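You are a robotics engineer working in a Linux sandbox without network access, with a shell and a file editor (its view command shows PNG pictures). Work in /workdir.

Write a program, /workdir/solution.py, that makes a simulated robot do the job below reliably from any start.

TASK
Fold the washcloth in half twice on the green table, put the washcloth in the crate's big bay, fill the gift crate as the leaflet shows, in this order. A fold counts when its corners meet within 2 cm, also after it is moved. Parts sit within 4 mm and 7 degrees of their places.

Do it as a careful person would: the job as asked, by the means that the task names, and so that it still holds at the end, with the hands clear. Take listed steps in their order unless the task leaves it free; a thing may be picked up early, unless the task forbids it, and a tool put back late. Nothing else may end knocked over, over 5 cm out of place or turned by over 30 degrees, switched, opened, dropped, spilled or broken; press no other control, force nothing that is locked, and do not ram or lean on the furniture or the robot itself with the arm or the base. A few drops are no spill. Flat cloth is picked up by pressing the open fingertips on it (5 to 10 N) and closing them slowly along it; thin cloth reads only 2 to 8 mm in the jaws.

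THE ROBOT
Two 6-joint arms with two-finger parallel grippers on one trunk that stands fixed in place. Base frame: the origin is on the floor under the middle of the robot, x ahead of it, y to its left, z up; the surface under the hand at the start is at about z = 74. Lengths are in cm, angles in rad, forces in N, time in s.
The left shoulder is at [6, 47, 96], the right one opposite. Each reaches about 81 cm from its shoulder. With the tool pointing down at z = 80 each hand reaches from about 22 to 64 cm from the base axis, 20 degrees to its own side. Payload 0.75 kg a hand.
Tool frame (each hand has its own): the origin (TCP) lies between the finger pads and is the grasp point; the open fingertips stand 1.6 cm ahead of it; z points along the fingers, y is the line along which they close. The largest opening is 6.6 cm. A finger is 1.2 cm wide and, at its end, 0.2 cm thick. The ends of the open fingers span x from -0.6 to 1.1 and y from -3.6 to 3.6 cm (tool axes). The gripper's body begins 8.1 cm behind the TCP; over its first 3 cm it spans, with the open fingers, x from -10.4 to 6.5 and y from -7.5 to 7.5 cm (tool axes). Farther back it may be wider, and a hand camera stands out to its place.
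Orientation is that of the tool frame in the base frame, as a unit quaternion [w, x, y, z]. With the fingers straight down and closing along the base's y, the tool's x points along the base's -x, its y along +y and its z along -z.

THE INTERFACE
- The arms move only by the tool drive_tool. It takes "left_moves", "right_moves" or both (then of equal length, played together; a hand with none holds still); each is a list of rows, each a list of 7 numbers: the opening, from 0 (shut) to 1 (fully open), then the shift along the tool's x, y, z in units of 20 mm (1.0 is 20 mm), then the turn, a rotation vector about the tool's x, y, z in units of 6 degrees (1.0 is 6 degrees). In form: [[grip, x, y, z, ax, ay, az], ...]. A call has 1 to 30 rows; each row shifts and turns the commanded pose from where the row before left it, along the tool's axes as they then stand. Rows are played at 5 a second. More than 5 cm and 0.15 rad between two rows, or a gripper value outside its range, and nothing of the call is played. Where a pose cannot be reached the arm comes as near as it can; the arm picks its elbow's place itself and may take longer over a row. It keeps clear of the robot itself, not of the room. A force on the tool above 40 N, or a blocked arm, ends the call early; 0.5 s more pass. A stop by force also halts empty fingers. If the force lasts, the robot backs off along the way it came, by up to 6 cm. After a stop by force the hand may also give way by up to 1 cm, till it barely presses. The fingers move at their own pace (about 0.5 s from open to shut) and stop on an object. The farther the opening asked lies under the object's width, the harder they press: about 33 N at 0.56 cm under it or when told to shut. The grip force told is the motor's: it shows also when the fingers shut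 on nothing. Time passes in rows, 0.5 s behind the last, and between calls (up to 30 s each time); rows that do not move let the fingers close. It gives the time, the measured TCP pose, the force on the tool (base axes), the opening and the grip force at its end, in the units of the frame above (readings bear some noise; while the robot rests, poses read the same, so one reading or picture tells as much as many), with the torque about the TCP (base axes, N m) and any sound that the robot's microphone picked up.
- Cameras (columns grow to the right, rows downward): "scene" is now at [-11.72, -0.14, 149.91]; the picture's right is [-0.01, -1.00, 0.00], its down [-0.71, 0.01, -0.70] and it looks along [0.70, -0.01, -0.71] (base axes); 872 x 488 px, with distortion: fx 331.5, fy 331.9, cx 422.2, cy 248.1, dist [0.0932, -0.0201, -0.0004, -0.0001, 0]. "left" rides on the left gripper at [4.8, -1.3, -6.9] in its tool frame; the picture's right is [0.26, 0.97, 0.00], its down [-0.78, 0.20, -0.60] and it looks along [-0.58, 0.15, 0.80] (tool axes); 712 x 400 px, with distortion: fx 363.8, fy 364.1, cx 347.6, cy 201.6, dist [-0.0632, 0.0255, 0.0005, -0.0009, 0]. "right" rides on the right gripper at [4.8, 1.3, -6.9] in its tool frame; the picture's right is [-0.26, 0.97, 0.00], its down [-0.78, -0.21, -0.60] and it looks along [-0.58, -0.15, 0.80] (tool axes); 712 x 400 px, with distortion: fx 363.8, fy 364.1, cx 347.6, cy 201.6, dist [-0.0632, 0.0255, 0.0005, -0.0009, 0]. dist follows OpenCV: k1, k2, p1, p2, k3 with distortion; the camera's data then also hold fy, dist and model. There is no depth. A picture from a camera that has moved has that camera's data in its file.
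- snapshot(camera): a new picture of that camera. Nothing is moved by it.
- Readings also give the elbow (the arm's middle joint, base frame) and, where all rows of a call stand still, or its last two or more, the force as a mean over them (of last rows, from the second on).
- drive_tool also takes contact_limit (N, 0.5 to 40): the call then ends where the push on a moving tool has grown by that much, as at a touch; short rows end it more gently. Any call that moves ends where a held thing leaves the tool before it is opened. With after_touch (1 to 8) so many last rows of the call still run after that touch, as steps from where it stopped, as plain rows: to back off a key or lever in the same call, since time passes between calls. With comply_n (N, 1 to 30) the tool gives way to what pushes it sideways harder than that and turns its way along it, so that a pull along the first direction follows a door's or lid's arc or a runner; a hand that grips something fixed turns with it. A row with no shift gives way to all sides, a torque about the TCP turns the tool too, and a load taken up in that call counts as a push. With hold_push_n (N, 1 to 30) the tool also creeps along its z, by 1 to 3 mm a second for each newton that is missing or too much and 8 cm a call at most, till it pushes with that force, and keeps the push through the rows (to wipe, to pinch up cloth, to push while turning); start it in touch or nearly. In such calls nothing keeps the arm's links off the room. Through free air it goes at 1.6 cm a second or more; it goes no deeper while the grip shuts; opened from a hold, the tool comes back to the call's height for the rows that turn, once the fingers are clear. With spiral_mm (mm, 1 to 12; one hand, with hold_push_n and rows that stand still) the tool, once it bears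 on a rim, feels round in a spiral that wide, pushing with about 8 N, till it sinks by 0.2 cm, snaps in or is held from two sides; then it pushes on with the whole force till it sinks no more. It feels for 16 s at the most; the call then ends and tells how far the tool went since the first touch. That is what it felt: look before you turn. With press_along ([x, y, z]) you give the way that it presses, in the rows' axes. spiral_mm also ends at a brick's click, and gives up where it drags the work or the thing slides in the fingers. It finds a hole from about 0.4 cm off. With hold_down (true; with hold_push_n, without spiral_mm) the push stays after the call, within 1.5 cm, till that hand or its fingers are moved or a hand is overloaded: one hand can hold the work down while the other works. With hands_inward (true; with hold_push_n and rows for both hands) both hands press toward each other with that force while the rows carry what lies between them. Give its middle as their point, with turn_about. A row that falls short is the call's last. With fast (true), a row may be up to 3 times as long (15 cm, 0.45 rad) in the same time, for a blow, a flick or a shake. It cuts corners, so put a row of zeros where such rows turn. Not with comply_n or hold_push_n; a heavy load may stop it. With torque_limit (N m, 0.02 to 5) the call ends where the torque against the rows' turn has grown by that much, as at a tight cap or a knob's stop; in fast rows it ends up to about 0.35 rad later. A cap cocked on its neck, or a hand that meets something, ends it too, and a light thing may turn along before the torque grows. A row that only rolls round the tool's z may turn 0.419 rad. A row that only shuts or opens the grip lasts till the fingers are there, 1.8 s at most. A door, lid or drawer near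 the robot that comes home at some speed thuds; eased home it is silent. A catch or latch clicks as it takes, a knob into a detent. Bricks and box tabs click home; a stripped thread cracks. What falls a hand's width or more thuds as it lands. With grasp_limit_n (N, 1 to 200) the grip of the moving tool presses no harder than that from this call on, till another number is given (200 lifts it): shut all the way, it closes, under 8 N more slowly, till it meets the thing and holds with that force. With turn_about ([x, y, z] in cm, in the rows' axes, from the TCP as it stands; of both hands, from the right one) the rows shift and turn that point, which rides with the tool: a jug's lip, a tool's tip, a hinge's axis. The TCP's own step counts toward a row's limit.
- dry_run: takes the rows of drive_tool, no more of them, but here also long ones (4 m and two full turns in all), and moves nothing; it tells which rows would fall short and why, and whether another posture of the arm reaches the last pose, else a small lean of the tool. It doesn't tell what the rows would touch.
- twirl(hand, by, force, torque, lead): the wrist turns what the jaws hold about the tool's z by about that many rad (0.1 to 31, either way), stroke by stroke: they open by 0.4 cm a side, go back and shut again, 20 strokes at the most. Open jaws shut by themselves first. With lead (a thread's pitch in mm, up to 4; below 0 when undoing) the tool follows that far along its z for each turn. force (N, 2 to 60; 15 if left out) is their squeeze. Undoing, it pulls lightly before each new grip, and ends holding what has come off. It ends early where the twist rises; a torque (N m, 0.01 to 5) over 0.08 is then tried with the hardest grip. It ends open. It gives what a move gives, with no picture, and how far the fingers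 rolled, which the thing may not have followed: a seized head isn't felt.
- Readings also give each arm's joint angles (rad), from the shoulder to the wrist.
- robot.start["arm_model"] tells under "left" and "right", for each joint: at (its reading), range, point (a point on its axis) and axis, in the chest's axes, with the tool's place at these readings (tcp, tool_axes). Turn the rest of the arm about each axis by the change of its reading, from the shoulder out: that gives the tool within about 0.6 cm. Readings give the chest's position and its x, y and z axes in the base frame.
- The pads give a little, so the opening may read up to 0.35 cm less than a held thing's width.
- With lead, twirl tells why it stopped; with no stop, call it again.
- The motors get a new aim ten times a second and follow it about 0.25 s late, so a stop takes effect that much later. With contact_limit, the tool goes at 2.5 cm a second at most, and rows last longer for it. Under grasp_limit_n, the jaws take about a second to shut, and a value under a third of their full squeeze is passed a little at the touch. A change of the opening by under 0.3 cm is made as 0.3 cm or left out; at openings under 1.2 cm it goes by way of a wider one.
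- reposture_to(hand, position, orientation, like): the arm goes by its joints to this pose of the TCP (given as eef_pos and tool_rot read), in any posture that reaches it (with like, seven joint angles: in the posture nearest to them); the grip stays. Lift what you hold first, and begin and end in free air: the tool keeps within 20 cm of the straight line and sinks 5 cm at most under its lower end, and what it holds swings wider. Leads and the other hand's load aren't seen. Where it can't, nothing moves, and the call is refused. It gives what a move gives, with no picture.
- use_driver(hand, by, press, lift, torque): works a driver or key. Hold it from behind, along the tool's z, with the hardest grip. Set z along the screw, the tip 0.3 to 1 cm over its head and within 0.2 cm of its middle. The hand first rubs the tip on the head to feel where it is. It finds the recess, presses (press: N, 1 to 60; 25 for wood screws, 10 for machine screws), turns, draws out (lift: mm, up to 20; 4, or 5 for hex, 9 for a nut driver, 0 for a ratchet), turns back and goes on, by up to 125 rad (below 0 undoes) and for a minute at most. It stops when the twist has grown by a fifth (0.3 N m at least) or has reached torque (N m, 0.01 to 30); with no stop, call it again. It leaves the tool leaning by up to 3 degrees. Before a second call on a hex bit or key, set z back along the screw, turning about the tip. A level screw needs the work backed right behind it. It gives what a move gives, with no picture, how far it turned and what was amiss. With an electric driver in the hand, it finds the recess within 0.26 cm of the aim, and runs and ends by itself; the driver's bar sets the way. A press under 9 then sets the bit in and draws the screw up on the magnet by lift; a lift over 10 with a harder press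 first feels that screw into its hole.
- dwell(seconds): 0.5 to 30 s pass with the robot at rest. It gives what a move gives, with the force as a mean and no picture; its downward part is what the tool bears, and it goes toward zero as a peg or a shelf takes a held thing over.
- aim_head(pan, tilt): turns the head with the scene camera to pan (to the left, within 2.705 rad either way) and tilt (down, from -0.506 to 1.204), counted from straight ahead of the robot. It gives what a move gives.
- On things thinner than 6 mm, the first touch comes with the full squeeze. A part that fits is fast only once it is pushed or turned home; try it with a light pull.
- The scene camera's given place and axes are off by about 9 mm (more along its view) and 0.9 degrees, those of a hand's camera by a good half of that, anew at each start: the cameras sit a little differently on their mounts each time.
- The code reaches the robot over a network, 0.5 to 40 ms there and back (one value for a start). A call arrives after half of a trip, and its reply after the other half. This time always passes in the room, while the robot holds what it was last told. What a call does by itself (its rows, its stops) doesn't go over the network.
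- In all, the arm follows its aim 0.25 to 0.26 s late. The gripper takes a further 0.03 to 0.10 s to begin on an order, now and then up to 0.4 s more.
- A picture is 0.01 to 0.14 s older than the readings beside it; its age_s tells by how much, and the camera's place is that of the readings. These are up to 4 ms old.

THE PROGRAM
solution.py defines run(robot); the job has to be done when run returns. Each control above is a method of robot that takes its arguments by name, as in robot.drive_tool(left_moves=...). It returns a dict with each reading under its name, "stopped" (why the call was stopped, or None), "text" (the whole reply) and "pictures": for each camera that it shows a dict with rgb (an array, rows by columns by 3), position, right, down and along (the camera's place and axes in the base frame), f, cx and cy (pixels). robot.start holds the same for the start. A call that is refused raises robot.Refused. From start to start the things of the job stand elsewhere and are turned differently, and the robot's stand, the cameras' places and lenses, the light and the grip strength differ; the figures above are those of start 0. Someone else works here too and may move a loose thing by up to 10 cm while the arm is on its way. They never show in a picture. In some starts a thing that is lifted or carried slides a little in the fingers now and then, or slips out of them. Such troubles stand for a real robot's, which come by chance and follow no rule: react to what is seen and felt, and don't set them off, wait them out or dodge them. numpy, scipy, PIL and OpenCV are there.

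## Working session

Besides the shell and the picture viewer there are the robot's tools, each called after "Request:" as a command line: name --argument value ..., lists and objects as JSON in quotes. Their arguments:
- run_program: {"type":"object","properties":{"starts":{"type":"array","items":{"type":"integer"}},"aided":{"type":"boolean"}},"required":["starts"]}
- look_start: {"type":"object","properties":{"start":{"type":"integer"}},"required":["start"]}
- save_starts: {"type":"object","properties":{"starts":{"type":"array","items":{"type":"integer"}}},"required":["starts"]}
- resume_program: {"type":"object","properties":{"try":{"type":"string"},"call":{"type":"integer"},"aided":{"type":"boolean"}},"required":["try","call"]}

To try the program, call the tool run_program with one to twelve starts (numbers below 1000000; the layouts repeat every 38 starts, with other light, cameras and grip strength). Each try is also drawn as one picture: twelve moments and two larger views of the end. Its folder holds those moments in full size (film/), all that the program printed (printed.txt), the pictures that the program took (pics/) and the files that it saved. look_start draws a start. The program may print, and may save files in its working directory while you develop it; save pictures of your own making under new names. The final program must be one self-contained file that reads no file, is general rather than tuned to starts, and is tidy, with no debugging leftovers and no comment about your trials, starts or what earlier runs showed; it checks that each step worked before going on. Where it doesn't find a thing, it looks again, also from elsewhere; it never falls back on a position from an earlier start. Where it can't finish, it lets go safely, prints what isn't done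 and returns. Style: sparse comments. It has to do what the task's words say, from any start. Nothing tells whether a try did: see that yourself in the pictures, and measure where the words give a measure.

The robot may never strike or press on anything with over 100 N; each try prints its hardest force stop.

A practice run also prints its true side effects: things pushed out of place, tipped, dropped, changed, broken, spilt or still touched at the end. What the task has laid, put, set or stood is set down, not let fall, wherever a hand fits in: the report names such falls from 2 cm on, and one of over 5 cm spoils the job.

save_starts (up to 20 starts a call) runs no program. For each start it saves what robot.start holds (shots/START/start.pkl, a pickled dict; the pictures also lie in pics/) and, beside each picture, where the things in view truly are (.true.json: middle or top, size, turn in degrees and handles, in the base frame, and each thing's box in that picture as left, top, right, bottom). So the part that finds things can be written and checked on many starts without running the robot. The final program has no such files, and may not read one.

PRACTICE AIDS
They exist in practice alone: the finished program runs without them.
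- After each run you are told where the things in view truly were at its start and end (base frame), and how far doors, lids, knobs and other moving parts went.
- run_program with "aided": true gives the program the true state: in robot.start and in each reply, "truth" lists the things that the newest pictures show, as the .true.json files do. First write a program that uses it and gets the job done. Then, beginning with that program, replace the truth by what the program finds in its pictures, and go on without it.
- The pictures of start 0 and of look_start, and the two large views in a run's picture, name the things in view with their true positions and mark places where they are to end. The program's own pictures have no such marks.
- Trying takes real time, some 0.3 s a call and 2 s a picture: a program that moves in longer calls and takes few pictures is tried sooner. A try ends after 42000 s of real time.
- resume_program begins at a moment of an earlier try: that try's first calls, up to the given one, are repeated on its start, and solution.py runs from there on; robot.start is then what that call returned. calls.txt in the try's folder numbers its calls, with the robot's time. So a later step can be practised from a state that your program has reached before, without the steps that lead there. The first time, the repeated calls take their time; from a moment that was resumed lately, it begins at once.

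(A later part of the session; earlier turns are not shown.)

```bash
cd /workdir && cat src/c_robot.py src/e_setup.py
```

```text
from src.b_vision import *


# Arms

LOW = vec(-3.054, -1.815, 0.035, -3.054, -1.833, -3.054)
HIGH = vec(3.054, 1.222, 3.107, 3.054, 2.199, 3.054)
EASY_LOW = vec(-1.7, -1.3, 0.5, -2.6, 0.3, -2.93)
EASY_HIGH = vec(1.7, 1.15, 2.8, 2.6, 2.12, 2.93)
UPPER, FORE, HAND = vec(5.955, 0, 30), 30.0, 19.97
OPEN = 6.6
FINGER_LINES = (((0.877, 0.244, 1.45), (1.62, 1.802, -2.2)), ((0.3, -0.016, 1.516), (-0.3, -0.013, 1.494)),
                ((-0.139, -0.005, 1.45), (-1.956, 0.496, -3.6)))
FINGER_HULLS = (
    [(0.85, -0.02, 1.55), (0.85, 0.25, 1.55), (-0.2, -0.02, 1.55), (-0.2, 0.25, 1.55), (1.7, 1.95, -2.5),
     (1.9, 0.45, -3.6), (1.9, 2.3, -3.6), (-2.6, 0.6, -5.4), (-2.6, 2.3, -5.4)],
    [(x, y, z) for y in (0.45, 2.55) for x, z in ((1.9, -3.6), (2.6, -4.35), (2.9, -5.2), (2.7, -6.2), (-2.6, -6.2))])


def prism(outline, half, step=1.2):
    """Points round an outline in x and z, drawn out to either side in y."""
    corners = np.array(outline, float)
    rim = np.vstack([np.linspace(a, b, int(np.linalg.norm(b - a) / step) + 1, endpoint=False)
                     for a, b in zip(corners, np.roll(corners, -1, 0))])
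    return np.array([(x, y, z) for x, z in rim for y in np.linspace(-half, half, int(2 * half / step) + 2)])


FINGER = np.array([(x, y, z) for z in np.linspace(1.6, -8, 17)
                   for x in np.linspace(np.interp(-z, (-1.6, 3.6, 5), (-0.4, -2.4, -2.8)),
                                        np.interp(-z, (-1.6, 2.4, 3.6), (0.9, 1.9, 2.9)), 4)
                   for y in (np.interp(-z, (0, 3.6), (0, 0.4)), np.interp(-z, (-1.6, 3.6), (0.27, 2.5)))])
PALM = (prism([(-2.7, -8.1), (2.8, -8.1), (2.8, -10.7), (-2.7, -10.7)], 7.5),
        prism([(2.8, -8.3), (4.3, -7.6), (5.3, -6.8), (6.6, -8.2), (5.5, -9.4), (2.8, -9.2)], 2.2),
        prism([(-3.2, -11), (-6.2, -11.4), (-10.4, -9.7), (-11.4, -12), (-7.3, -14), (-3.2, -14)], 2.3))


class Trouble(Exception):
    pass


def shoulder(name):
    return vec(6, 47 * SIDE[name], 96)


def links(name, q):
    s = -SIDE[name]
    T = pose(shoulder(name), rexp(Z * s * q[0]))
    out = [T]
    for p, turn in ((0 * Z, Y * q[1]), (UPPER, Y * q[2]), (FORE * Z, Z * s * q[3]), (0 * Z, Y * q[4]),
                    (HAND * Z, Z * s * q[5])):
        T = T @ pose(p, rexp(turn))
        out.append(T)
    return out


def forward(name, q):
    return links(name, q)[-1]


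def inverse(name, T):
    s = -SIDE[name]
    w = T[:3, 3] - HAND * T[:3, 2] - shoulder(name)
    upper, bend = np.linalg.norm(UPPER), np.arctan2(UPPER[0], UPPER[2])
    c = (w @ w - upper ** 2 - FORE ** 2) / (2 * upper * FORE)
    elbow = np.arccos(np.clip(c, -1, 1))
    lean = np.arctan2(np.hypot(w[0], w[1]), w[2]) - np.arctan2(FORE * np.sin(elbow), upper + FORE * np.cos(elbow))
    pan = np.arctan2(w[1], w[0])
    W = (rexp(Z * pan) @ rexp(Y * (lean + elbow))).T @ T[:3, :3]
    return vec(s * pan, lean - bend, elbow + bend, s * np.arctan2(W[1, 2], W[0, 2]),
               np.arccos(np.clip(W[2, 2], -1, 1)), s * np.arctan2(W[2, 1], -W[2, 0]))


def slopes(f, n, h=1e-4):
    """Twist of the pose f(x), in its own frame, for each part of x near 0."""
    back = inv(f(np.zeros(n)))
    return np.array([untwist(back @ f(h * e)) for e in np.eye(n)]).T / h


class Arm:
    """An arm whose poses are true ones: the readings' errors, once estimated, are taken out."""

    def __init__(self, name):
        self.name, self.side = name, SIDE[name]
        self.error = np.zeros(18)
        along, right = unit(vec(-0.577, 0.153 * self.side, 0.802)), unit(vec(0.256 * self.side, 0.967, 0))
        down = unit(np.cross(along, right))
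        self.mount = pose((4.76, -1.26 * self.side, -7.0), np.c_[np.cross(down, along), down, along])
        self.way, self.trim = np.zeros(6), np.zeros(6)
        self.opening = OPEN
        self.travel, self.load = np.zeros(6), np.zeros((0, 3))
        self.q = self.aim = self.command = self.width = self.force = None
        self.lost = True

    def read(self, reply):
        q = np.delete(np.array(reply[self.name + "_joint angles"], float), 2)
        T = forward(self.name, q)
        J = T[:3, :3] @ slopes(lambda d: forward(self.name, q + d), 6)[:3]
        self.q = q + J.T @ np.linalg.solve(J @ J.T + 100 * np.eye(3), reply[self.name + "_eef_pos"] - T[:3, 3])
        self.width = reply[self.name + "_grip_width"]
        self.force = np.array(reply[self.name + "_wrist_force"], float)

    def base(self, error):
        return pose(shoulder(self.name)) @ twist(error[:6]) @ pose(-shoulder(self.name))

    def tool(self, q=None, error=None):
        error = self.error if error is None else error
        return self.base(error) @ forward(self.name, (self.q if q is None else q) + error[6:12] + error[12:])

    def camera(self):
        return self.tool() @ self.mount

    def target(self):
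        return self.tool(self.aim)

    def joints(self, T):
        return inverse(self.name, inv(self.base(self.error)) @ T) - self.error[6:12] - self.error[12:]

    def reaches(self, T, spare=0.0):
        q = self.joints(T)
        return bool((q > EASY_LOW + spare).all() and (q < EASY_HIGH - spare).all())

    def order(self, q):
        """The pose to command so that the joints, with their sag and friction, come to q."""
        reach = np.linalg.norm((links(self.name, q)[3][:3, 3] - shoulder(self.name))[:2])
        sag = vec(0, -0.45 * reach, -5.5, 0, -3, 0)
        friction = vec(1.6, 0.8 + 0.23 * reach, 5.3, 2.6, 3.5, 2.0)
        self.way = np.where(np.abs(q - self.aim) > 7e-4, np.sign(q - self.aim), self.way)
        self.travel += np.abs(q - self.aim)
        self.aim = q
        return forward(self.name, np.clip(q + (sag + friction * self.way) / 1000 + self.trim, LOW + 0.02, HIGH - 0.02))

    def line(self, *poses, start=None, step=3.0, turn=0.1):
        """Joint angles, a row apart, along straight lines through the poses."""
        start = self.aim if start is None else start
        path, A = [], self.tool(start)
        for B in poses:
            d = untwist(inv(A) @ B)
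            n = int(max(np.linalg.norm(d[:3]) / step, np.linalg.norm(d[3:]) / turn)) + 1
            path += [self.joints(blend(A, B, (i + 1) / n)) for i in range(n)]
            A = B
        steps = np.abs(np.diff([start, *path], axis=0))
        if steps.max() > 0.6 or np.min(path, 0)[2] < 0.25 or (np.abs(np.array(path)[:, [3, 5]]) > 3.03).any():
            raise Trouble(f"the {self.name} arm cannot follow a path")
        return path

    def swing(self, goal, start=None, step=3.0, turn=0.1):
        """Joint angles, a row apart, as the joints turn evenly to those of goal."""
        start = self.aim if start is None else start
        T = [self.tool(start + (goal - start) * t) for t in np.linspace(0, 1, 7)]
        d = np.array([untwist(inv(a) @ b) for a, b in zip(T, T[1:])])
        n = int(6 * max(np.linalg.norm(d[:, :3], axis=1).max() / step, np.linalg.norm(d[:, 3:], axis=1).max() / turn))
        return [start + (goal - start) * t for t in np.linspace(0, 1, n + 2)[1:]]

    def finger_points(self, points, width=None):
        half = Y * (self.width if width is None else width) / 2
        return [(np.array(points, float) + half) * (1, s, 1) for s in (-1, 1)]

    def hull(self, q, width=None):
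        """Points of the hand and forearm, each with a radius, in the base frame."""
        frames = [self.base(self.error) @ T for T in links(self.name, q + self.error[6:12] + self.error[12:])]
        P = apply(frames[5], np.vstack([*self.finger_points(FINGER, self.opening if width is None else width),
                                        *PALM, self.load]))
        wrist = frames[3][:3, 3]
        spine = np.vstack([np.linspace(apply(frames[5], -13 * Z), wrist, 3), np.linspace(wrist, frames[2][:3, 3], 9)])
        return np.vstack([P, spine]), np.r_[np.zeros(len(P)), 3.5, 4.0, np.full(len(spine) - 2, 4.5)]

    def mask_fingers(self, view):
        for hull in FINGER_HULLS:
            for P in self.finger_points(hull):
                C = apply(inv(self.mount), P)
                C[:, 2] = np.maximum(C[:, 2], 0.3)
                view.cover((C[:, None] + np.linspace(0, 1, 9)[:, None, None, None] * (C[None] - C[:, None])).reshape(-1, 3))

    def mask_arm(self, view, camera):
        """Leaves this arm out of another camera's picture."""
        frames = [inv(camera) @ self.base(self.error) @ T for T in links(self.name, self.q + self.error[6:12])]
        for P in (*self.finger_points(FINGER), *PALM):
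            view.cover(apply(frames[5], P))
        joints = [apply(frames[5], -12 * Z), *(frames[i][:3, 3] for i in (3, 2, 1))]
        ball = 4.5 * unit(np.array(list(product((-1, 0, 1), repeat=3)), float))
        for a, b in zip(joints, joints[1:]):
            view.cover((np.linspace(a, b, 6)[:, None] + ball).reshape(-1, 3))

    def fit_mount(self, view):
        """Finds how the camera sits on the hand from the outline of the open fingers."""
        view.free[:] = True
        P, D, step = [], [], []
        for (a, b), n, sign in zip(np.array(FINGER_LINES), (30, 8, 30), (-1, 1, 1)):
            for s, p in zip((-1, 1), self.finger_points(a + np.linspace(0.03, 1, n)[:, None] * (b - a))):
                P.append(p)
                D.append(np.tile(unit(b - a) * (1, s, 1), (n, 1)))
                step.append(np.full((n, 3), 60.0 * s * sign))
        edges = np.vstack(P), np.vstack(D), np.vstack(step), np.ones(sum(map(len, P)))
        J = slopes(lambda d: inv(self.mount @ twist(d)), 6)
        cov = J @ np.diag(vec(0.4, 0.4, 0.65, 0.006, 0.006, 0.006) ** 2) @ J.T
        nominal = inv(self.mount)
        fits = [fit_edges(view, M, edges, cov) for M in search_edges(view, nominal, edges, cov)]
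        M, _, share = max(fits, key=lambda fit: fit[2])
        if share > 0.7:
            self.mount = inv(fit_edges(view, M, edges, cov, (2, 1.5, 1), nominal)[0])
        return share > 0.7


class Body:
    """Moves both arms."""

    def __init__(self, robot):
        self.robot = robot
        self.left, self.right = self.arms = Arm("left"), Arm("right")
        for arm in self.arms:
            arm.read(robot.start)
            arm.aim, arm.command = arm.q, forward(arm.name, arm.q)

    def note(self, *words):
        pass

    def call(self, control, **arguments):
        reply = getattr(self.robot, control)(**arguments)
        for arm in self.arms:
            arm.read(reply)
        return reply

    def anchor(self, arm):
        """Rows are relative; a move by the joints tells again where the commanded pose lies."""
        arm.aim, arm.trim = arm.q, np.zeros(6)
        T = arm.order(arm.q)
        x, y, z, w = Rotation.from_matrix(T[:3, :3]).as_quat().tolist()
        try:
            self.call("reposture_to", hand=arm.name, position=T[:3, 3].tolist(), orientation=[w, x, y, z])
        except self.robot.Refused:
            return
        arm.command, arm.lost = T, False

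    def play(self, paths, openings=None, **options):
        """Plays joint paths of one or both arms together. Gives why it stopped early, or None."""
        count = max(map(len, paths.values()))
        for first in range(0, count, 30):
            moves = {}
            for arm, path in paths.items():
                rows = moves[arm.name + "_moves"] = []
                for i in range(first, min(first + 30, count)):
                    if openings and arm in openings:
                        arm.opening = openings[arm][min(i, len(openings[arm]) - 1)]
                    T = arm.order(path[min(i, len(path) - 1)])
                    d = untwist(inv(arm.command) @ T)
                    d /= max(1, np.linalg.norm(d[:3]) / 4.9, np.linalg.norm(d[3:]) / 0.148)
                    arm.command = arm.command @ twist(d)
                    rows.append(np.r_[np.clip(arm.opening / OPEN, 0, 1), d[:3] / 2, d[3:] / np.radians(6)].tolist())
            stopped = self.call("drive_tool", **moves, **options)["stopped"]
            for arm in paths:
                if stopped or np.abs(arm.q - arm.aim).max() > 0.15:
                    arm.aim, arm.command, arm.lost = arm.q, forward(arm.name, arm.q), True
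                    stopped = stopped or "fell short"
            if stopped:
                return stopped
        return None

    def go(self, arm, *poses, step=3.0, turn=0.1):
        return self.play({arm: arm.line(*poses, step=step, turn=turn)})

    def settle(self, goals, within=0.1, tries=4):
        """In free air, trims the commands until the tools rest at their goals."""
        for _ in range(tries):
            paths = {}
            for arm, T in goals.items():
                miss = untwist(inv(arm.tool()) @ T)
                if np.linalg.norm(miss[:3]) + 8 * np.linalg.norm(miss[3:]) > within:
                    arm.trim = np.clip(arm.trim + np.clip(arm.aim - arm.q, -0.02, 0.02), -0.04, 0.04)
                    arm.aim = arm.q
                    paths[arm] = arm.line(T)
            if not paths or self.play(paths):
                return

    def grip(self, arm, opening, rows=2, **options):
        return self.play({arm: [arm.aim] * rows}, {arm: [opening]}, **options)
from src.d_world import *


# Getting ready

PLATFORM = Shape([(-30, 18.3, -60, 60, 0, 83.1, "black")], step=50)
PARK = {name: pose((32, 50 * side, 99), DOWN) for name, side in SIDE.items()}


def facing(yaw, lean=0.0):
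    """Fingers down, camera looking toward yaw; a lean swings the fingertips that way."""
    return rz(yaw) @ ry(-lean) @ DOWN


def tip_pose(p, R):
    return pose(p - 1.6 * R[:, 2], R)


def bearing(arm, p):
    d = vec(*p[:2]) - shoulder(arm.name)[:2]
    return np.degrees(np.arctan2(d[1], d[0]))


def vantage(arm, target, R, distance, spot=(0, -0.3)):
    """The tool's pose from which the hand's camera shows a target at a spot of its picture."""
    return pose(target - distance * R @ arm.mount[:3, :3] @ unit(vec(*spot, 1)) - R @ arm.mount[:3, 3], R)


class Setup:
    def __init__(self, robot):
        self.body = Body(robot)
        self.world = World(self.body)
        self.left, self.right = self.arms = self.body.arms

    def room(self, arm, q, width=None, without=(), floor=True):
        P, radius = arm.hull(q, width)
        return min(self.world.clearance(P, radius, without, floor), (PLATFORM.distance(P) - radius).min())

    def fits(self, arm, poses, width=None, without=(), least=0.3):
        """Tells whether an arm reaches all the poses and touches nothing there but the table."""
        return all(arm.reaches(T, 0.02) for T in poses) and all(
            self.room(arm, arm.joints(T), width, without, False) > least for T in poses)

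    def apart(self, q_left, q_right):
        (P, r), (Q, s) = self.left.hull(q_left), self.right.hull(q_right)
        thin = cKDTree(P[r == 0]).query(Q)[0] - s
        thick = np.linalg.norm(P[r > 0][:, None] - Q, axis=2) - r[r > 0][:, None] - s
        return min(thin.min(), thick.min())

    def raised(self, arm, T, height):
        """Joint angles for a pose higher up, and nearer or more upright where it has to be."""
        back = unit((shoulder(arm.name) - T[:3, 3]) * (1, 1, 0))
        up = shifted(T, Z * max(0, height - T[2, 3]))
        upright = pose(up[:3, 3], rexp(np.cross(T[:3, 2], -Z)) @ T[:3, :3])
        poses = (shifted(blend(up, upright, t), back * d) for d in range(0, 20, 2) for t in (0, 0.3, 0.6, 1))
        return arm.joints(next((U for U in poses if arm.reaches(U)), T))

    def route(self, arm, goal):
        """The lowest of a few ways to a goal that keeps clear of things."""
        here, end = arm.target(), arm.joints(goal)
        ends = [(T[:3, 3], self.room(arm, q)) for T, q in ((here, arm.aim), (goal, end))]
        ways = []
        for height in (0, 84, 89, 94, 100, 107):
            stops = [arm.aim] + [self.raised(arm, T, height) for T in (here, goal) if T[2, 3] < height - 1] + [end]
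            spare = min(self.room(arm, q) - min(
                [2.0] + [room - 0.2 + 0.15 * np.linalg.norm(arm.tool(q)[:3, 3] - p) for p, room in ends])
                for a, b in zip(stops, stops[1:]) for q in arm.swing(b, a, step=2.0))
            ways.append((spare, [q for a, b in zip(stops, stops[1:]) for q in arm.swing(b, a, step=4.0, turn=0.135)]))
            if spare >= 0:
                break
        spare, path = max(ways, key=lambda way: way[0])
        if spare < -1.0:
            raise Trouble(f"the {arm.name} arm has no free way")
        return path

    def travel(self, goals, last=None):
        """Takes hands to their goals; one of them may be held back to arrive last."""
        for arm in goals:
            if arm.lost:
                self.body.anchor(arm)
        paths = {arm: self.route(arm, goal) for arm, goal in goals.items()}
        if last:
            wait = max(len(path) for arm, path in paths.items() if arm is not last) + 4 - len(paths[last])
            paths[last] = [last.aim] * wait + paths[last]
        stopped = self.body.play(paths)
        if stopped:
            raise Trouble(f"an arm was stopped on its way ({stopped})")

    def sweep(self, keys, step=1.5, **options):
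        """Moves hands in step with each other along straight lines through their poses."""
        paths = {arm: [] for arm in keys}
        chains = {arm: [arm.target(), *poses] for arm, poses in keys.items()}
        for legs in zip(*(zip(chain, chain[1:]) for chain in chains.values())):
            moves = np.array([untwist(inv(A) @ B) for A, B in legs])
            n = int(max(np.linalg.norm(moves[:, :3], axis=1).max() / step,
                        np.linalg.norm(moves[:, 3:], axis=1).max() / 0.12)) + 1
            for arm, (A, B) in zip(keys, legs):
                paths[arm] += [arm.joints(blend(A, B, (i + 1) / n)) for i in range(n)]
        return self.body.play(paths, **options)

    def park(self, *arms):
        goals = {arm: PARK[arm.name] for arm in arms or self.arms
                 if arm.lost or not np.allclose(arm.target(), PARK[arm.name], atol=0.3)}
        if goals:
            self.travel(goals)

    def survey(self):
        """With both hands parked, sees where everything stands now. Gives the jars that do not show."""
        world = self.world
        self.park()
        view = world.look()
        for name in ("crate", "rack"):
            if not (name in world.found and world.observe(view, name, 0.7) or world.find(view, name)):
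                if name not in world.found:
                    raise Trouble(f"the {name} was not found")
        if world.front is None:
            world.find_table(view)
        if world.leaflet is None:
            world.find_leaflet(view)
        return [paint for paint in JARS if paint not in world.packed and not world.find_jar(view, paint)]

    def inspect(self, name, views):
        """Lets hands look at the crate or the rack: views gives each a target and a heading."""
        goals = {}
        for arm, (target, yaw) in views.items():
            poses = (vantage(arm, target, facing(yaw, lean), 30) for lean in range(0, 40, 5))
            goals[arm] = next((T for T in poses if arm.reaches(T)), None)
        goals = {arm: T for arm, T in goals.items() if T is not None}
        if goals:
            self.travel(goals)
        return [self.world.observe(self.world.look(arm), name[arm]) for arm in goals]

    def prepare(self):
        body, world = self.body, self.world
        self.park()
        body.call("aim_head", pan=-0.1, tilt=0.85)
        for arm in self.arms:
            for yaw in (25, -25, None):
                if arm.fit_mount(world.look(arm)):
                    break
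                if yaw is None:
                    raise Trouble(f"the {arm.name} camera does not show the fingers")
                self.travel({arm: pose((40, 35 * arm.side, 96), facing(yaw, -15))})
        self.survey()
        crate, rack = (apply(world.place(name), 3 * Z) for name in ("crate", "rack"))
        for yaw in (0, 80, -80):
            self.inspect({self.left: "rack", self.right: "crate"}, {self.left: (rack, -yaw), self.right: (crate, yaw)})
        self.park(self.right)
        self.inspect({self.left: "crate"}, {self.left: (crate + 10 * Y, -70)})
        world.leaflet = None
```

```bash
cd /workdir && cat src/a_base.py src/b_vision.py
```

```text
from itertools import product

import numpy as np
import cv2
from scipy.spatial import cKDTree
from scipy.spatial.transform import Rotation

TABLE = 74.0
DOWN = np.diag([-1.0, 1.0, -1.0])
SIDE = {"left": 1.0, "right": -1.0}
X, Y, Z = np.eye(3)


def vec(*v):
    return np.array(v, float)


def unit(v):
    return v / (np.linalg.norm(v, axis=-1, keepdims=True) + 1e-12)


def rexp(v):
    return cv2.Rodrigues(np.asarray(v, float))[0]


def rlog(R):
    return Rotation.from_matrix(R).as_rotvec()


def rx(deg):
    return rexp(X * np.radians(deg))


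def ry(deg):
    return rexp(Y * np.radians(deg))


def rz(deg):
    return rexp(Z * np.radians(deg))


def pose(p=(0, 0, 0), R=np.eye(3)):
    T = np.eye(4)
    T[:3, :3], T[:3, 3] = R, p
    return T


def inv(T):
    return pose(-T[:3, :3].T @ T[:3, 3], T[:3, :3].T)


def apply(T, P):
    return np.asarray(P, float) @ T[:3, :3].T + T[:3, 3]


def twist(v):
    return pose(v[:3], rexp(v[3:]))


def untwist(T):
    return np.r_[T[:3, 3], rlog(T[:3, :3])]


def shifted(T, d):
    return pose(T[:3, 3] + d, T[:3, :3])


def blend(A, B, t):
    R = A[:3, :3] @ rexp(t * rlog(A[:3, :3].T @ B[:3, :3]))
    return pose(A[:3, 3] + t * (B[:3, 3] - A[:3, 3]), R)
from src.a_base import *


# Pictures and edge fitting

PAINT = {
    "table": ((112, 156, 135),) * 2,
    "wood": ((208, 180, 135), (128, 96, 58)),
    "rack": ((165, 132, 95), (100, 76, 50)),
    "purple": ((118, 76, 116), (68, 38, 64)),
    "card": ((225, 222, 212), (165, 160, 150)),
    "brass": ((190, 150, 45), (105, 80, 22)),
    "cloth": ((222, 196, 62), (170, 145, 40)),
    "orange": ((235, 140, 55), (170, 90, 25)),
    "blue": ((75, 120, 200), (35, 70, 140)),
    "pink": ((232, 150, 190), (165, 95, 125)),
    "green": ((80, 165, 95), (42, 105, 55)),
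    "white": ((232, 236, 238), (165, 170, 168)),
    "black": ((62, 66, 72), (28, 31, 33)),
    "finger": ((30, 32, 32),) * 2,
}


# Log red/green, log blue/green, and the range of log brightness, all against the table's colour
TONES = (("table", 0, 0, -0.9, 0.4), ("cloth", 0.41, -0.87, -1.2, 0.5), ("cloth", 0.36, -0.6, -0.8, 0.5),
         ("wood", 0.46, -0.23, -1.0, 0.5), ("orange", 0.78, -0.75, -0.9, 0.3), ("orange", 0.66, -0.34, 0, 0.4),
         ("blue", -0.3, 0.57, -0.9, 0.1), ("pink", 0.65, 0.28, -0.35, 0.6), ("purple", 0.62, 0.33, -1.6, -0.45),
         ("green", -0.31, -0.35, -1.0, 0.1), ("white", 0.24, 0.1, -0.05, 0.9), ("black", 0.2, 0.15, -2.5, -0.6))


def tones(img):
    log = np.log(img + 2)
    return np.stack([log[..., 0] - log[..., 1], log[..., 2] - log[..., 1], log.mean(-1)], -1)


class View:
    """One picture with its lens; points are in the camera's own frame."""

    def __init__(self, picture):
        self.rgb = np.ascontiguousarray(picture["rgb"][..., :3])
        self.h, self.w = self.rgb.shape[:2]
        self.f = vec(picture["f"], picture.get("fy", picture["f"]))
        self.c = vec(picture["cx"], picture["cy"]) - 0.5
        self.dist = np.array(picture.get("dist", np.zeros(5)), float)
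        U, _, V = np.linalg.svd(np.array([picture["right"], picture["down"], picture["along"]], float).T)
        self.told = pose(picture["position"], U @ V)
        self.img = self.rgb.astype(np.float32)
        self.free = np.ones((self.h, self.w), bool)
        self.label = self.arm = None

    def cover(self, P):
        """Leaves out what lies behind a convex body."""
        uv = self.project(P[np.hypot(P[:, 0], P[:, 1]) < 1.7 * P[:, 2]])
        if len(uv) > 2:
            mask, hull = np.zeros((self.h, self.w), np.uint8), cv2.convexHull(uv.round().astype(np.int32))
            cv2.fillConvexPoly(mask, hull, 1)
            self.free &= cv2.polylines(mask, [hull], True, 1, 6) == 0

    def table_tone(self):
        """The table's colour, from the part of it within reach, and how much of that shows."""
        P = np.stack(np.meshgrid(np.arange(28, 85.0), np.arange(-55, 45.0), [TABLE]), -1).reshape(-1, 3)
        C = apply(inv(self.told), P)
        uv = self.project(C)
        tone = tones(self.sample(uv[self.sees(uv) & (C[:, 2] > 2)], cv2.blur(self.img, (3, 3))))
        middle = vec(-0.3, -0.14, 4.8)
        for width in (0.17, 0.1, 0.06):
            m = (np.abs(tone - middle) < (width, width, 0.7)).all(1)
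            middle = np.median(tone[m], 0) if m.any() else middle
        return middle, m.sum()

    def sort_colours(self, table):
        tone = tones(cv2.GaussianBlur(self.img, (0, 0), 0.8)) - table.astype(np.float32)
        gap = np.array([np.hypot(np.hypot(tone[..., 0] - a, tone[..., 1] - b),
                                 0.5 * (tone[..., 2] - np.clip(tone[..., 2], low, high)))
                        for _, a, b, low, high in TONES])
        self.label = np.where((gap.min(0) < 0.25) & self.free, gap.argmin(0), -1)

    def shows(self, camera, P, *paints):
        """For points in the base frame: 1 where the picture has one of the paints."""
        C = apply(inv(camera), P)
        uv = self.project(C)
        return self.sample(uv, self.mask(*paints).astype(np.float32)) * (self.sees(uv, 0) & (C[..., 2] > 1))

    def mask(self, *paints):
        return np.isin(self.label, [i for i, tone in enumerate(TONES) if tone[0] in paints])

    def project(self, P):
        P = np.asarray(P, float)
        n = P[..., :2] / np.maximum(P[..., 2:], 1e-3)
        r2 = np.minimum((n * n).sum(-1), 3.0)
        k1, k2, p1, p2, k3 = self.dist
        x, y = np.clip(n[..., 0], -2, 2), np.clip(n[..., 1], -2, 2)
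        skew = np.stack([2 * p1 * x * y + p2 * (r2 + 2 * x * x), p1 * (r2 + 2 * y * y) + 2 * p2 * x * y], -1)
        return (n * (1 + r2 * (k1 + r2 * (k2 + r2 * k3)))[..., None] + skew) * self.f + self.c

    def rays(self, uv):
        uv = np.asarray(uv, float)
        d = np.concatenate([(uv - self.c) / self.f, np.ones(uv.shape[:-1] + (1,))], -1)
        for _ in range(8):
            d[..., :2] += 0.9 * (uv - self.project(d)) / self.f
        return unit(d)

    def sees(self, uv, margin=3):
        u, v = uv[..., 0], uv[..., 1]
        inside = (u > margin) & (v > margin) & (u < self.w - 1 - margin) & (v < self.h - 1 - margin)
        return inside & self.free[np.clip(v, 0, self.h - 1).astype(int), np.clip(u, 0, self.w - 1).astype(int)]

    def sample(self, uv, img=None):
        img = self.img if img is None else img
        flat = np.asarray(uv, np.float32).reshape(-1, 2)
        n = len(flat)
        grid = np.zeros((-(-max(n, 1) // 512) * 512, 2), np.float32)
        grid[:n] = flat
        out = cv2.remap(img, grid.reshape(-1, 512, 2), None, cv2.INTER_LINEAR, borderMode=cv2.BORDER_REPLICATE)
        return out.reshape((-1,) + img.shape[2:])[:n].reshape(uv.shape[:-1] + img.shape[2:])


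class Shape:
    """Boxes (x0, x1, y0, y1, z0, z1, paint) and upright cylinders (radius, z0, z1, paint)."""

    def __init__(self, boxes=(), tubes=(), step=0.5):
        self.boxes, self.tubes = list(boxes), list(tubes)
        P, D = [np.zeros((0, 3))], [np.zeros((0, 3))]
        for box in self.boxes:
            span = np.reshape(box[:6], (3, 2)).astype(float)
            for a in range(3):
                length = span[a, 1] - span[a, 0]
                n = max(1, int(round(length / step)))
                for u in span[(a + 1) % 3]:
                    for v in span[(a + 2) % 3]:
                        p = np.zeros((n, 3))
                        p[:, a] = span[a, 0] + (np.arange(n) + 0.5) * length / n
                        p[:, (a + 1) % 3], p[:, (a + 2) % 3] = u, v
                        P.append(p)
                        D.append(np.tile(np.eye(3)[a], (n, 1)))
        feet = []
        for r, z0, z1, _ in self.tubes:
            a = np.linspace(0, 2 * np.pi, int(2 * np.pi * r / step) + 1)[1:]
            P.append(np.c_[r * np.cos(a), r * np.sin(a), np.full(len(a), z1)])
            D.append(np.c_[-np.sin(a), np.cos(a), 0 * a])
            feet.append(P[-1] + Z * (z0 - z1))
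        self.P, self.D, self.step = np.vstack(P), np.vstack(D), step
        self.hull = np.vstack(P + feet)
        self.middle = (self.hull.min(0) + self.hull.max(0)) / 2
        self.radius = np.linalg.norm(self.hull - self.middle, axis=1).max()

    def edges(self, eye):
        P, D = [self.P], [self.D]
        for r, z0, z1, _ in self.tubes:
            d = np.hypot(eye[0], eye[1])
            z = np.arange(z0 + self.step / 2, z1, self.step)
            for s in (-1, 1) if d > r else ():
                a = np.arctan2(eye[1], eye[0]) + s * np.arccos(r / d)
                P.append(np.c_[np.full(len(z), r * np.cos(a)), np.full(len(z), r * np.sin(a)), z])
                D.append(np.tile(Z, (len(z), 1)))
        return np.vstack(P), np.vstack(D)

    def distance(self, P):
        """Signed distance from each point to the nearest solid."""
        gaps = [np.abs(P - np.reshape(b[:6], (3, 2)).mean(1)) - np.ptp(np.reshape(b[:6], (3, 2)), axis=1) / 2
                for b in self.boxes]
        gaps += [np.c_[np.hypot(P[:, 0], P[:, 1]) - r, np.abs(P[:, 2] - (z0 + z1) / 2) - (z1 - z0) / 2]
                 for r, z0, z1, _ in self.tubes]
        return np.min([np.linalg.norm(np.maximum(g, 0), axis=1) + np.minimum(g.max(1), 0) for g in gaps], 0)

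    def hits(self, o, d):
        """Yields depth, face axis and paint of each solid along the rays."""
        d = np.where(np.abs(d) < 1e-9, 1e-9, d)
        for box in self.boxes:
            a, b = (np.array(box[0:6:2]) - o) / d, (np.array(box[1:6:2]) - o) / d
            near = np.minimum(a, b)
            t = near.max(1)
            yield np.where((t < np.maximum(a, b).min(1)) & (t > 0), t, np.inf), near.argmax(1), box[6]
        for r, z0, z1, paint in self.tubes:
            A, B = (d[:, :2] ** 2).sum(1), d[:, :2] @ o[:2]
            disc = B * B - A * (o[:2] @ o[:2] - r * r)
            root = np.sqrt(np.maximum(disc, 0))
            a, b = (z0 - o[2]) / d[:, 2], (z1 - o[2]) / d[:, 2]
            side, cap = (-B - root) / A, np.minimum(a, b)
            t = np.maximum(side, cap)
            hit = (disc > 0) & (t > 0) & (t < np.minimum((root - B) / A, np.maximum(a, b)))
            yield np.where(hit, t, np.inf), np.where(cap > side, 2, 0), paint


def cast(camera, rays, scene):
    """Depth, expected colour and index of the thing that each ray meets first."""
    down = (rays @ camera[:3, :3].T)[:, 2]
    depth = np.where(down < -1e-3, (TABLE - camera[2, 3]) / np.minimum(down, -1e-3), 1e3) + 0.02
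    colour = np.tile(vec(*PAINT["table"][0]), (len(rays), 1))
    index = np.full(len(rays), -1)
    for k, (shape, T) in enumerate(scene):
        M = inv(T) @ camera
        for t, axis, paint in shape.hits(M[:3, 3], rays @ M[:3, :3].T):
            m = t < depth
            depth[m], index[m] = t[m], k
            colour[m] = np.array(PAINT[paint])[(axis[m] != 2).astype(int)]
    return depth, colour, index


def image_normals(view, P, D):
    uv = view.project(P)
    t = unit(view.project(P + 0.01 * D) - uv)
    return uv, np.stack([-t[:, 1], t[:, 0]], -1)


def visible_edges(view, camera, shape, T, others=(), margin=3):
    """Edge points of a shape that should show, with the colour step across each and its width in pixels."""
    M = inv(camera) @ T
    P, D = shape.edges(inv(M)[:3, 3])
    C = apply(M, P)
    uv, n = image_normals(view, C, D @ M[:3, :3].T)
    m = (C[:, 2] > 2) & (view.sees(uv, margin) | (margin < 0)) & (apply(T, P)[:, 2] > TABLE + 0.7)
    P, D, C, uv, n = P[m], D[m], C[m], uv[m], n[m]
    scene = [(shape, T), *others]
    (d0, c0, i0), (d1, c1, i1) = (cast(camera, view.rays(uv + s * 0.4 * n), scene) for s in (-1, 1))
    far = np.linalg.norm(C, axis=1)
    slack = (0.8 if shape.tubes else 0.25) + 0.015 * far
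    own = ((i0 == 0) & (np.abs(d0 - far) < slack)) | ((i1 == 0) & (np.abs(d1 - far) < slack))
    m = own & (np.minimum(d0, d1) > far - slack) & (np.linalg.norm(c1 - c0, axis=1) > 25)
    return P[m], D[m], (c1 - c0)[m], np.maximum(1, (0.05 if shape.tubes else 0) * view.f[0] / far[m])


def find_steps(view, uv, n, step, reach):
    """Offset along each normal to the expected colour step, and how clear it is."""
    s = np.arange(-reach - 2, reach + 2.01, 0.5)
    line = uv[:, None] + s[:, None] * n[:, None]
    t = np.stack([n[:, 1], -n[:, 0]], -1)[:, None]
    profile = sum(view.sample(line + k * t) for k in (-2, -1, 0, 1, 2)) / 5
    slope = profile[:, 3:] + profile[:, 2:-1] - profile[:, 1:-2] - profile[:, :-3]
    s = (s[1:-2] + s[2:-1]) / 2
    size = np.linalg.norm(step, axis=1)
    along = np.einsum("ijk,ik->ij", slope, step / size[:, None])
    g = (along - 0.5 * np.sqrt(np.maximum((slope ** 2).sum(-1) - along ** 2, 0))) / size[:, None]
    peak = (g[:, 1:-1] >= g[:, :-2]) & (g[:, 1:-1] > g[:, 2:])
    merit = np.where(peak, np.minimum(g[:, 1:-1], 0.6) * np.exp(-0.7 * (s[1:-1] / reach) ** 2), -1)
    i, k = np.arange(len(uv)), merit.argmax(1) + 1
    a, b, c = along[i, k - 1], along[i, k], along[i, k + 1]
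    offset = s[k] + 0.5 * np.clip(0.5 * (a - c) / np.minimum(a - 2 * b + c, -1e-6), -1, 1)
    good = (merit.max(1) > 0) & view.sees(uv + offset[:, None] * n)
    return offset, np.where(good, np.clip((g[i, k] - 0.06) / 0.25, 0, 1), 0)


def edge_terms(view, M, edges, reach):
    """Pixel offsets of the edges, their weights, and their slopes against a twist of the shape."""
    P, D, step, width = edges
    R = M[:3, :3]
    C = apply(M, P)
    uv, n = image_normals(view, C, D @ R.T)
    offset, clear = find_steps(view, uv, n * width[:, None], step, reach)
    G = np.stack([((view.project(C + 0.01 * R[:, a]) - uv) * n).sum(1) * 100 / width for a in range(3)], -1)
    return offset, clear, np.c_[G, np.cross(P, G)]


def fit_edges(view, M, edges, cov, reaches=(8, 5, 3, 2, 2), expected=None):
    """Refines a shape's pose M in the camera; cov is the doubt about the expected pose, in the shape's frame.
    Gives the pose, the information that the picture holds on it and the share of edges found."""
    start, prior = M if expected is None else expected, np.linalg.inv(cov)
    info, share = np.zeros((6, 6)), 0.0
    if len(edges[0]) < 6:
        return M, info, share
    for reach in reaches:
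        offset, clear, J = edge_terms(view, M, edges, reach)
        x0, x = untwist(inv(start) @ M), np.zeros(6)
        for scale in (reach / 2, reach / 4, reach / 4):
            w = clear / (1 + ((offset - J @ x) / scale) ** 2) ** 2 / (0.35 * reach) ** 2
            info = (J * w[:, None]).T @ J
            x = np.linalg.solve(info + prior, J.T @ (w * offset) - prior @ x0)
        M = M @ twist(x)
        share = np.mean((clear > 0.15) & (np.abs(offset - J @ x) < 1.0))
    return M, info, share


def search_edges(view, M, edges, cov, count=6):
    """Poses within cov at which the picture shows most of the expected colour steps."""
    rng = np.random.default_rng(0)
    pick = rng.permutation(len(edges[0]))[:160]
    P, D, step = (e[pick] for e in edges[:3])
    _, n = image_normals(view, apply(M, P), D @ M[:3, :3].T)
    step = unit(step).astype(np.float32)
    root = np.linalg.cholesky(cov)
    spread = np.median(np.std([view.project(apply(M @ twist(root @ z), P)) for z in rng.normal(size=(20, 6))], 0))
    zs = rng.normal(size=(2500, 6)) * 1.2
    for blur, width in ((spread / 5, 0.3), (spread / 9, 0.15), (spread / 16, 0.07), (spread / 25, 0)):
        blur = max(blur, 1.0)
        soft = cv2.GaussianBlur(view.img, (0, 0), blur * 0.7)
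        x = zs @ root.T
        C = np.einsum("kij,nj->kni", Rotation.from_rotvec(x[:, 3:]).as_matrix(), P) + x[:, None, :3]
        uv = view.project(apply(M, C))
        g = view.sample(uv + blur * n, soft) - view.sample(uv - blur * n, soft)
        along = (g * step).sum(-1)
        match = np.clip(along - 0.5 * np.sqrt(np.maximum((g * g).sum(-1) - along ** 2, 0)), -15, 40) / 40
        score = (match * view.sees(uv)).mean(1) - 0.002 * (zs * zs).sum(1)
        zs = zs[np.argsort(-score)]
        if width:
            zs = np.vstack([zs[:40], np.repeat(zs[:40], 25, 0) + width * rng.normal(size=(1000, 6))])
    keep = [zs[0]]
    for z in zs[1:200]:
        if len(keep) < count and min(np.linalg.norm(z - k) for k in keep) > 0.8:
            keep.append(z)
    return [M @ twist(root @ z) for z in keep]


def match_shape(view, shape, T, expected, cov, others=(), reach=8):
    """Fits a shape that stands at T and is expected, with doubt cov, at a pose in the camera."""
    def edges(M):
        return visible_edges(view, T @ inv(M), shape, T, others)

    first = edges(expected)
    if len(first[0]) < 12:
        return expected, np.zeros((6, 6)), 0.0
    best = fit_edges(view, expected, first, cov, (reach, 0.6 * reach, 3, 2, 2))
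    if best[2] < 0.8:
        for M in search_edges(view, expected, first, cov):
            best = max(best, fit_edges(view, M, edges(M), cov, expected=expected), key=lambda fit: fit[2])
    M, (P, D, step, width) = best[0], edges(best[0])
    if shape.tubes:
        # Round things mirror and shade, so the colour steps are taken as they come.
        uv, n = image_normals(view, apply(M, P), D @ M[:3, :3].T)
        soft, n = cv2.blur(view.img, (3, 3)), 2.5 * n * width[:, None]
        step = 90 * unit(view.sample(uv + n, soft) - view.sample(uv - n, soft) + 1e-3)
    return fit_edges(view, M, (P, D, step, width), cov, (3, 2, 2), expected)
```

```bash
cd /workdir && cat src/d_world.py
```

```text
from src.c_robot import *


# Where things are

def boxes_at(T, boxes):
    """Boxes that were moved and turned by quarters."""
    corners = [apply(T, np.reshape(box[:6], (3, 2)).T.astype(float)) for box in boxes]
    return [(*np.c_[P.min(0), P.max(0)].ravel(), box[6]) for P, box in zip(corners, boxes)]


CRATE = [(-10.2, 10.2, -17.1, 17.1, 0, 0.6, "wood"), (-9.6, 9.6, -3.7, -3.1, 0.6, 5.2, "wood"),
         (-10.2, -9.6, -17.1, 17.1, 0, 5.2, "wood"), (9.6, 10.2, -17.1, 17.1, 0, 5.2, "wood"),
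         (-9.6, 9.6, -17.1, -16.5, 0, 5.2, "wood"), (-9.6, 9.6, 16.5, 17.1, 0, 5.2, "wood")]
RACK = [(-10.4, 10.4, -5.6, 5.6, 0, 1.4, "rack")]
PLATES = {
    "long": [(-9.5, 9.5, -0.15, 0.15, 0, 2.1, "purple")]
    + [(a, b, -0.15, 0.15, 2.1, 4.2, "purple") for a, b in ((-9.5, -3.45), (-3.05, 3.05), (3.45, 9.5))],
    "short": [(-6.3, 6.3, -0.15, 0.15, 2.2, 4.2, "purple")]
    + [(a, b, -0.15, 0.15, 0, 2.2, "purple") for a, b in ((-6.3, -0.18), (0.18, 6.3))],
    "card": [(-2.5, 2.5, -0.1, 0.1, 0, 5.6, "card")]}
SLOTS = (("long", pose((0, 4.5, 0.4))), ("short", pose((-3.2, 0, 0.4))), ("short", pose((-3.2, -4.5, 0.4))),
         ("card", pose((7.25, -2.2, 0.4))))


def rack_shape(slots):
    return Shape(RACK + [box for kind, T in slots for box in boxes_at(T, PLATES[kind])])


JARS = {paint: Shape(tubes=[(2.5, 0, 7.05, paint), (1.28, 7.05, 9.76, paint)], step=0.3) for paint in ("orange", "blue")}
JARS |= {paint: Shape(tubes=[(2.6, 0, top, paint)], step=0.3)
         for paint, top in (("pink", 7.4), ("green", 7.4), ("white", 6.4), ("black", 6.4))}
LEAFLET = Shape([(0, 1, -21, 21, 0, 28.2, "card")], step=5)
PLAY = np.radians((0.06, 0.1, 0.1, 0.3, 0.3, 0.3))
PARTS = {"scene": slice(0, 6), "crate": slice(6, 9), "rack": slice(9, 12), "left": slice(12, 30),
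         "right": slice(30, 48), "held": slice(48, 54)}


def on_plane(view, camera, uv, z):
    d = view.rays(uv) @ camera[:3, :3].T
    return camera[:3, 3] + d * ((z - camera[2, 3]) / np.minimum(d[..., 2:], -0.05))


def blobs(mask, least=30):
    """Outlines of a mask's patches, the largest first."""
    found = cv2.findContours(mask.astype(np.uint8), cv2.RETR_EXTERNAL, cv2.CHAIN_APPROX_NONE)[0]
    return [c[:, 0].astype(float) for c in sorted(found, key=cv2.contourArea, reverse=True) if cv2.contourArea(c) > least]


def rectangle(P):
    """Middle, length, width and the long side's angle of the smallest rectangle round points."""
    middle, (a, b), angle = cv2.minAreaRect(P[:, :2].astype(np.float32))
    return vec(*middle), max(a, b), min(a, b), np.radians(angle + 90 * (b > a))


def locate_jar(view, camera, paint, spots):
    """The spot on which a jar's colour best fills its outline without spilling over, and the score."""
    tubes = JARS[paint].tubes
    spots = spots[view.shows(camera, spots + Z * (tubes[-1][2] - 0.3), paint) > 0.5]
    if not len(spots):
        return None, 0.0
    ahead = unit((spots - camera[:3, 3]) * (1, 1, 0))
    frames = np.stack([ahead, np.cross(Z, ahead), np.broadcast_to(Z, ahead.shape)], 1)
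    turn = np.linspace(0, 2 * np.pi, 8, endpoint=False)
    inside = [(0.75 * r * np.cos(a), 0.75 * r * np.sin(a), z) for r, _, top, _ in tubes for a in turn
              for z in (top - 0.1, top - 1.2)]
    r, _, top, _ = tubes[-1]
    outside = [((r + 0.9) * np.cos(a), (r + 0.9) * np.sin(a), top + 0.2) for a in np.linspace(-1, 1, 5)]
    outside += [(0, s * (tubes[0][0] + 0.8), tubes[0][2] - d) for s in (-1, 1) for d in (0, 1, 2)]
    foot = [(0, s * 1.6, z) for s in (-1, 0, 1) for z in (0.8, 2, 3.2)]
    def share(P, *paints):
        return view.shows(camera, spots[:, None] + np.array(P) @ frames, *paints).mean(1)

    score = share(inside, paint) - share(outside, paint) - 0.5 * share(foot, "table") + 0.2 * share(outside, "table")
    return spots[score.argmax()], score.max()


def table_spots(x0, x1, y0, y1, step):
    return np.stack(np.meshgrid(np.arange(x0, x1, step), np.arange(y0, y1, step), [TABLE]), -1).reshape(-1, 3)


class World:
    """A Kalman filter over the crate, the rack, a held thing and the errors of the scene camera and both arms."""

    def __init__(self, body):
        self.body = body
        arm = np.r_[0.4, 0.4, 0.4, np.radians((0.45, 0.45, 0.45, 0.8, 1, 1, 1.5, 1.5, 2.5)), PLAY]
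        self.x = np.zeros(54)
        self.cov = np.diag(np.r_[0.6, 0.6, 1.0, [0.01] * 3, np.zeros(6), arm, arm, np.zeros(6)] ** 2)
        for arm in body.arms:
            arm.error = self.x[PARTS[arm.name]]
        self.shapes = {"crate": Shape(CRATE), "rack": rack_shape(SLOTS)}
        self.found, self.jars, self.packed, self.leaflet = set(), {}, {}, None
        self.front = self.right_end = self.holder = self.grip = None
        self.tones = {}

    def look(self, arm=None):
        name = arm.name if arm else "scene"
        view = View(self.body.robot.snapshot(camera=name)["pictures"][name])
        view.arm = arm
        for other in self.body.arms:
            if other is arm:
                arm.mask_fingers(view)
            else:
                other.mask_arm(view, self.camera(view))
        tone, share = view.table_tone()
        if share > self.tones.get(name, (0, -1))[1]:
            self.tones[name] = tone, share
        view.sort_colours(self.tones[name][0])
        return view

    def hold(self, arm, shape, grip, doubt):
        """From now on a shape rides with a hand, at about the pose grip in its frame; with no hand it stands there."""
        self.drop()
        self.holder, self.grip, self.shapes["held"] = arm, grip, shape
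        self.reset("held", 0, doubt)
        if arm:
            arm.load = apply(grip, shape.hull[::1 + len(shape.hull) // 120])

    def drop(self):
        if self.holder:
            self.holder.load = np.zeros((0, 3))
        self.holder = self.grip = None

    def in_hand(self, x=None):
        return self.grip @ twist((self.x if x is None else x)[PARTS["held"]])

    def solids(self, *without):
        """Everything known to stand on the table, as shapes and their poses."""
        things = {name: (self.shapes[name], self.place(name)) for name in self.found}
        things |= {paint: (JARS[paint], pose(p)) for paint, p in self.jars.items()}
        things |= {paint: (JARS[paint], self.place("crate") @ pose(p)) for paint, p in self.packed.items()}
        if self.leaflet is not None:
            things["leaflet"] = LEAFLET, self.leaflet
        return [thing for name, thing in things.items() if name not in without]

    def clearance(self, P, radius=0.0, without=(), floor=True):
        """How near points come to things; up to 3 cm is told."""
        radius = np.broadcast_to(radius, len(P))
        least = min(3.0, (P[:, 2] - radius).min() - TABLE) if floor else 3.0
        for shape, T in self.solids(*without):
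            Q = apply(inv(T), P)
            near = np.linalg.norm(Q - shape.middle, axis=1) - radius < shape.radius + least
            if near.any():
                least = min(least, (shape.distance(Q[near]) - radius[near]).min())
        return least

    def place(self, name, x=None):
        x = self.x if x is None else x
        if name == "held":
            return (self.holder.tool(error=x[PARTS[self.holder.name]]) if self.holder else pose()) @ self.in_hand(x)
        x, y, yaw = x[PARTS[name]]
        return pose((x, y, TABLE), rexp(Z * yaw))

    def camera(self, view, x=None):
        x = self.x if x is None else x
        if view.arm:
            return view.arm.tool(error=x[PARTS[view.arm.name]]) @ view.arm.mount
        return view.told @ twist(x[PARTS["scene"]])

    def reset(self, name, value, doubt):
        part = PARTS[name]
        self.x[part] = value
        self.cov[part], self.cov[:, part] = 0, 0
        self.cov[part, part] = np.diag(vec(*doubt) ** 2)

    def age(self):
        """The play in a joint is forgotten as the joint moves."""
        for arm in self.body.arms:
            i = np.arange(len(self.x))[PARTS[arm.name]][12:]
            keep = np.exp(-arm.travel / 0.12 - arm.travel.max() / 1.0)
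            self.x[i] *= keep
            self.cov[i] *= keep[:, None]
            self.cov[:, i] *= keep
            self.cov[i, i] += (1 - keep ** 2) * PLAY ** 2
            arm.travel = np.zeros(6)

    def relation(self, view, name):
        """A thing's pose in the camera as a function of the state, its slopes, and the doubt about it."""
        def seen(x):
            return inv(self.camera(view, x)) @ self.place(name, x)

        H = slopes(lambda d: seen(self.x + d), len(self.x))
        J = slopes(lambda d: twist(d) @ seen(self.x), 6)
        noise = J @ np.diag(vec(0.03, 0.03, 0.06, 0.001, 0.001, 0.001) ** 2) @ J.T
        for _, _, top, _ in self.shapes[name].tubes[:1]:
            tilts = 0.03 * np.array([(0, top, 0, 1, 0, 0), (-top, 0, 0, 0, 1, 0)])
            noise += tilts.T @ tilts
        return seen, H, H @ self.cov @ H.T + noise

    def around(self, name):
        """All that may hide a thing or show behind it."""
        held = [(self.shapes["held"], self.place("held"))] if self.grip is not None and name != "held" else []
        return self.solids(name) + held

    def match(self, view, name):
        """A thing's pose in a picture, the information on it, the share of its edges found, and the surprise."""
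        self.age()
        seen, _, cov = self.relation(view, name)
        reach = 14 if name == "held" and view.arm else 8
        M, info, share = match_shape(view, self.shapes[name], self.place(name), seen(self.x), cov, self.around(name), reach)
        miss = untwist(inv(seen(self.x)) @ M)
        return M, info, share, miss @ np.linalg.solve(cov, miss)

    def loosen(self, name):
        """Allows for a thing having been pushed, or having slid in the fingers."""
        if name != "held":
            spread = np.diag((1.5, 1.5, 0.08))
        elif self.holder:
            spread = slopes(lambda d: twist(d) @ self.in_hand(), 6) * (0.6, 0.02, 0.6, 0.004, 0.1, 0.004)
        else:
            spread = np.diag((1.0, 1.0, 0, 0, 0, 0))
        self.cov[PARTS[name], PARTS[name]] += spread @ spread.T

    def observe(self, view, name, least=0.55):
        """Takes in what a picture shows of the crate, the rack or the held thing. Tells whether it was found."""
        M, info, share, surprise = self.match(view, name)
        if share < 0.75 or surprise > 40:
            cov = self.cov.copy()
            self.loosen(name)
            wide = self.match(view, name)
            self.body.note("wide", share, surprise, wide[2:])
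            if wide[2] > max(least, share + (0.15 if surprise <= 40 else -0.03)):
                M, info, share, surprise = wide
            else:
                self.cov = cov
        self.body.note("observe", name, view.arm and view.arm.name, share, surprise, untwist(inv(self.relation(view, name)[0](self.x)) @ M))
        if share < least:
            return False
        start = self.x.copy()
        for _ in range(3):
            seen, H, cov = self.relation(view, name)
            gain = self.cov @ H.T @ np.linalg.inv(cov)
            self.x[:] = start + gain @ (untwist(inv(seen(self.x)) @ M) + H @ (self.x - start))
        self.cov -= gain @ (cov - np.linalg.inv(info + np.linalg.inv(cov))) @ gain.T
        self.cov = (self.cov + self.cov.T) / 2
        return True

    def find(self, view, name):
        """Finds the crate or the rack anywhere in a picture."""
        paints, height, size, turn = {"crate": (("wood",), 3.0, (35, 24), np.pi / 2),
                                      "rack": (("wood", "purple"), 1.5, (22, 14), 0)}[name]
        mask = cv2.morphologyEx(view.mask(*paints).astype(np.uint8), cv2.MORPH_CLOSE, np.ones((3, 3)))
        mask = cv2.morphologyEx(mask, cv2.MORPH_OPEN, np.ones((5, 5)))
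        before, tries = (self.x.copy(), self.cov.copy()), []
        for outline in blobs(mask, 300)[:4]:
            middle, length, width, yaw = rectangle(on_plane(view, self.camera(view), outline, TABLE + height))
            for half in (0, np.pi) if np.abs(vec(length, width) / size - 1).max() < 0.35 else ():
                value = (*middle, (yaw + turn + half + np.pi) % (2 * np.pi) - np.pi)
                self.reset(name, value, (1.5, 1.5, 0.08))
                tries.append((self.match(view, name)[2], value))
        if tries:
            self.reset(name, max(tries)[1], (1.5, 1.5, 0.08))
            if self.observe(view, name):
                self.found.add(name)
                return True
        self.x[:], self.cov = before
        return False

    def find_table(self, view):
        """The green table's near edge and its right end."""
        spots = table_spots(15, 100, -95, 45, 0.5).reshape(280, 170, 3)
        green = view.shows(self.camera(view), spots, "table", "cloth") > 0.5
        self.front = spots[0, np.argmax(green[130:230].mean(0) > 0.5), 0]
        self.right_end = spots[np.argmax(green[:, 30:].mean(1) > 0.4), 0, 1]

    def find_leaflet(self, view):
        """The leaflet is a tent whose white front rises from the table."""
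        camera, best = self.camera(view), 0.6
        across = np.linspace(-20, 20, 9)
        probes = (([(0.25, y, 0.7) for y in across], "white", 0.2), ([(-0.9, y, 0) for y in across], "table", 0.25),
                  ([(0.36 * z, y, z) for y in across for z in (4, 10, 20)], "white", 0.35),
                  ([(0.36 * z, y, z) for y in (-21.8, 21.8) for z in (2, 5)], "table", 0.2))
        spots = table_spots(45, 95, -35, 40, 0.7)
        spots = spots[view.shows(camera, spots + 2 * Z + 0.7 * X, "table") < 0.5]
        for yaw in range(-30, 31, 2) if len(spots) else ():
            score = sum(weight * view.shows(camera, spots[:, None] + np.array(P) @ rz(yaw).T, paint).mean(1)
                        for P, paint, weight in probes)
            if score.max() > best:
                best, self.leaflet = score.max(), pose(spots[score.argmax()], rz(yaw) @ ry(20))

    def find_jar(self, view, paint):
        """Looks for a jar where it stood and then all over the green table, and takes note of where it stands."""
        camera, known = self.camera(view), self.jars.get(paint)
        areas = [table_spots(self.front, 100, self.right_end, 30, 0.5)]
        if known is not None:
            areas.insert(0, table_spots(known[0] - 2, known[0] + 2, known[1] - 2, known[1] + 2, 0.4))
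        for spots in areas:
            for shape, T in self.solids(*JARS):
                spots = spots[shape.distance(apply(inv(T), spots + 0.3 * Z)) > 1.5]
            if self.leaflet is not None:
                Q = apply(inv(self.leaflet), spots)
                spots = spots[(Q[:, 0] < 0) | (np.abs(Q[:, 1]) > 22)]
            spot, score = locate_jar(view, camera, paint, spots)
            self.body.note("jar", paint, spot, score)
            if score > 0.45:
                T, cov = pose(spot), np.diag(vec(0.5, 0.5, 0.1, 1e-3, 1e-3, 1e-3) ** 2)
                M, _, share = match_shape(view, JARS[paint], T, inv(camera) @ T, cov, self.solids(paint))
                self.body.note("fit", (camera @ M)[:3, 3], share)
                if share > 0.72:
                    self.jars[paint] = vec(*(camera @ M)[:2, 3], TABLE)
                    return True
        return False
```

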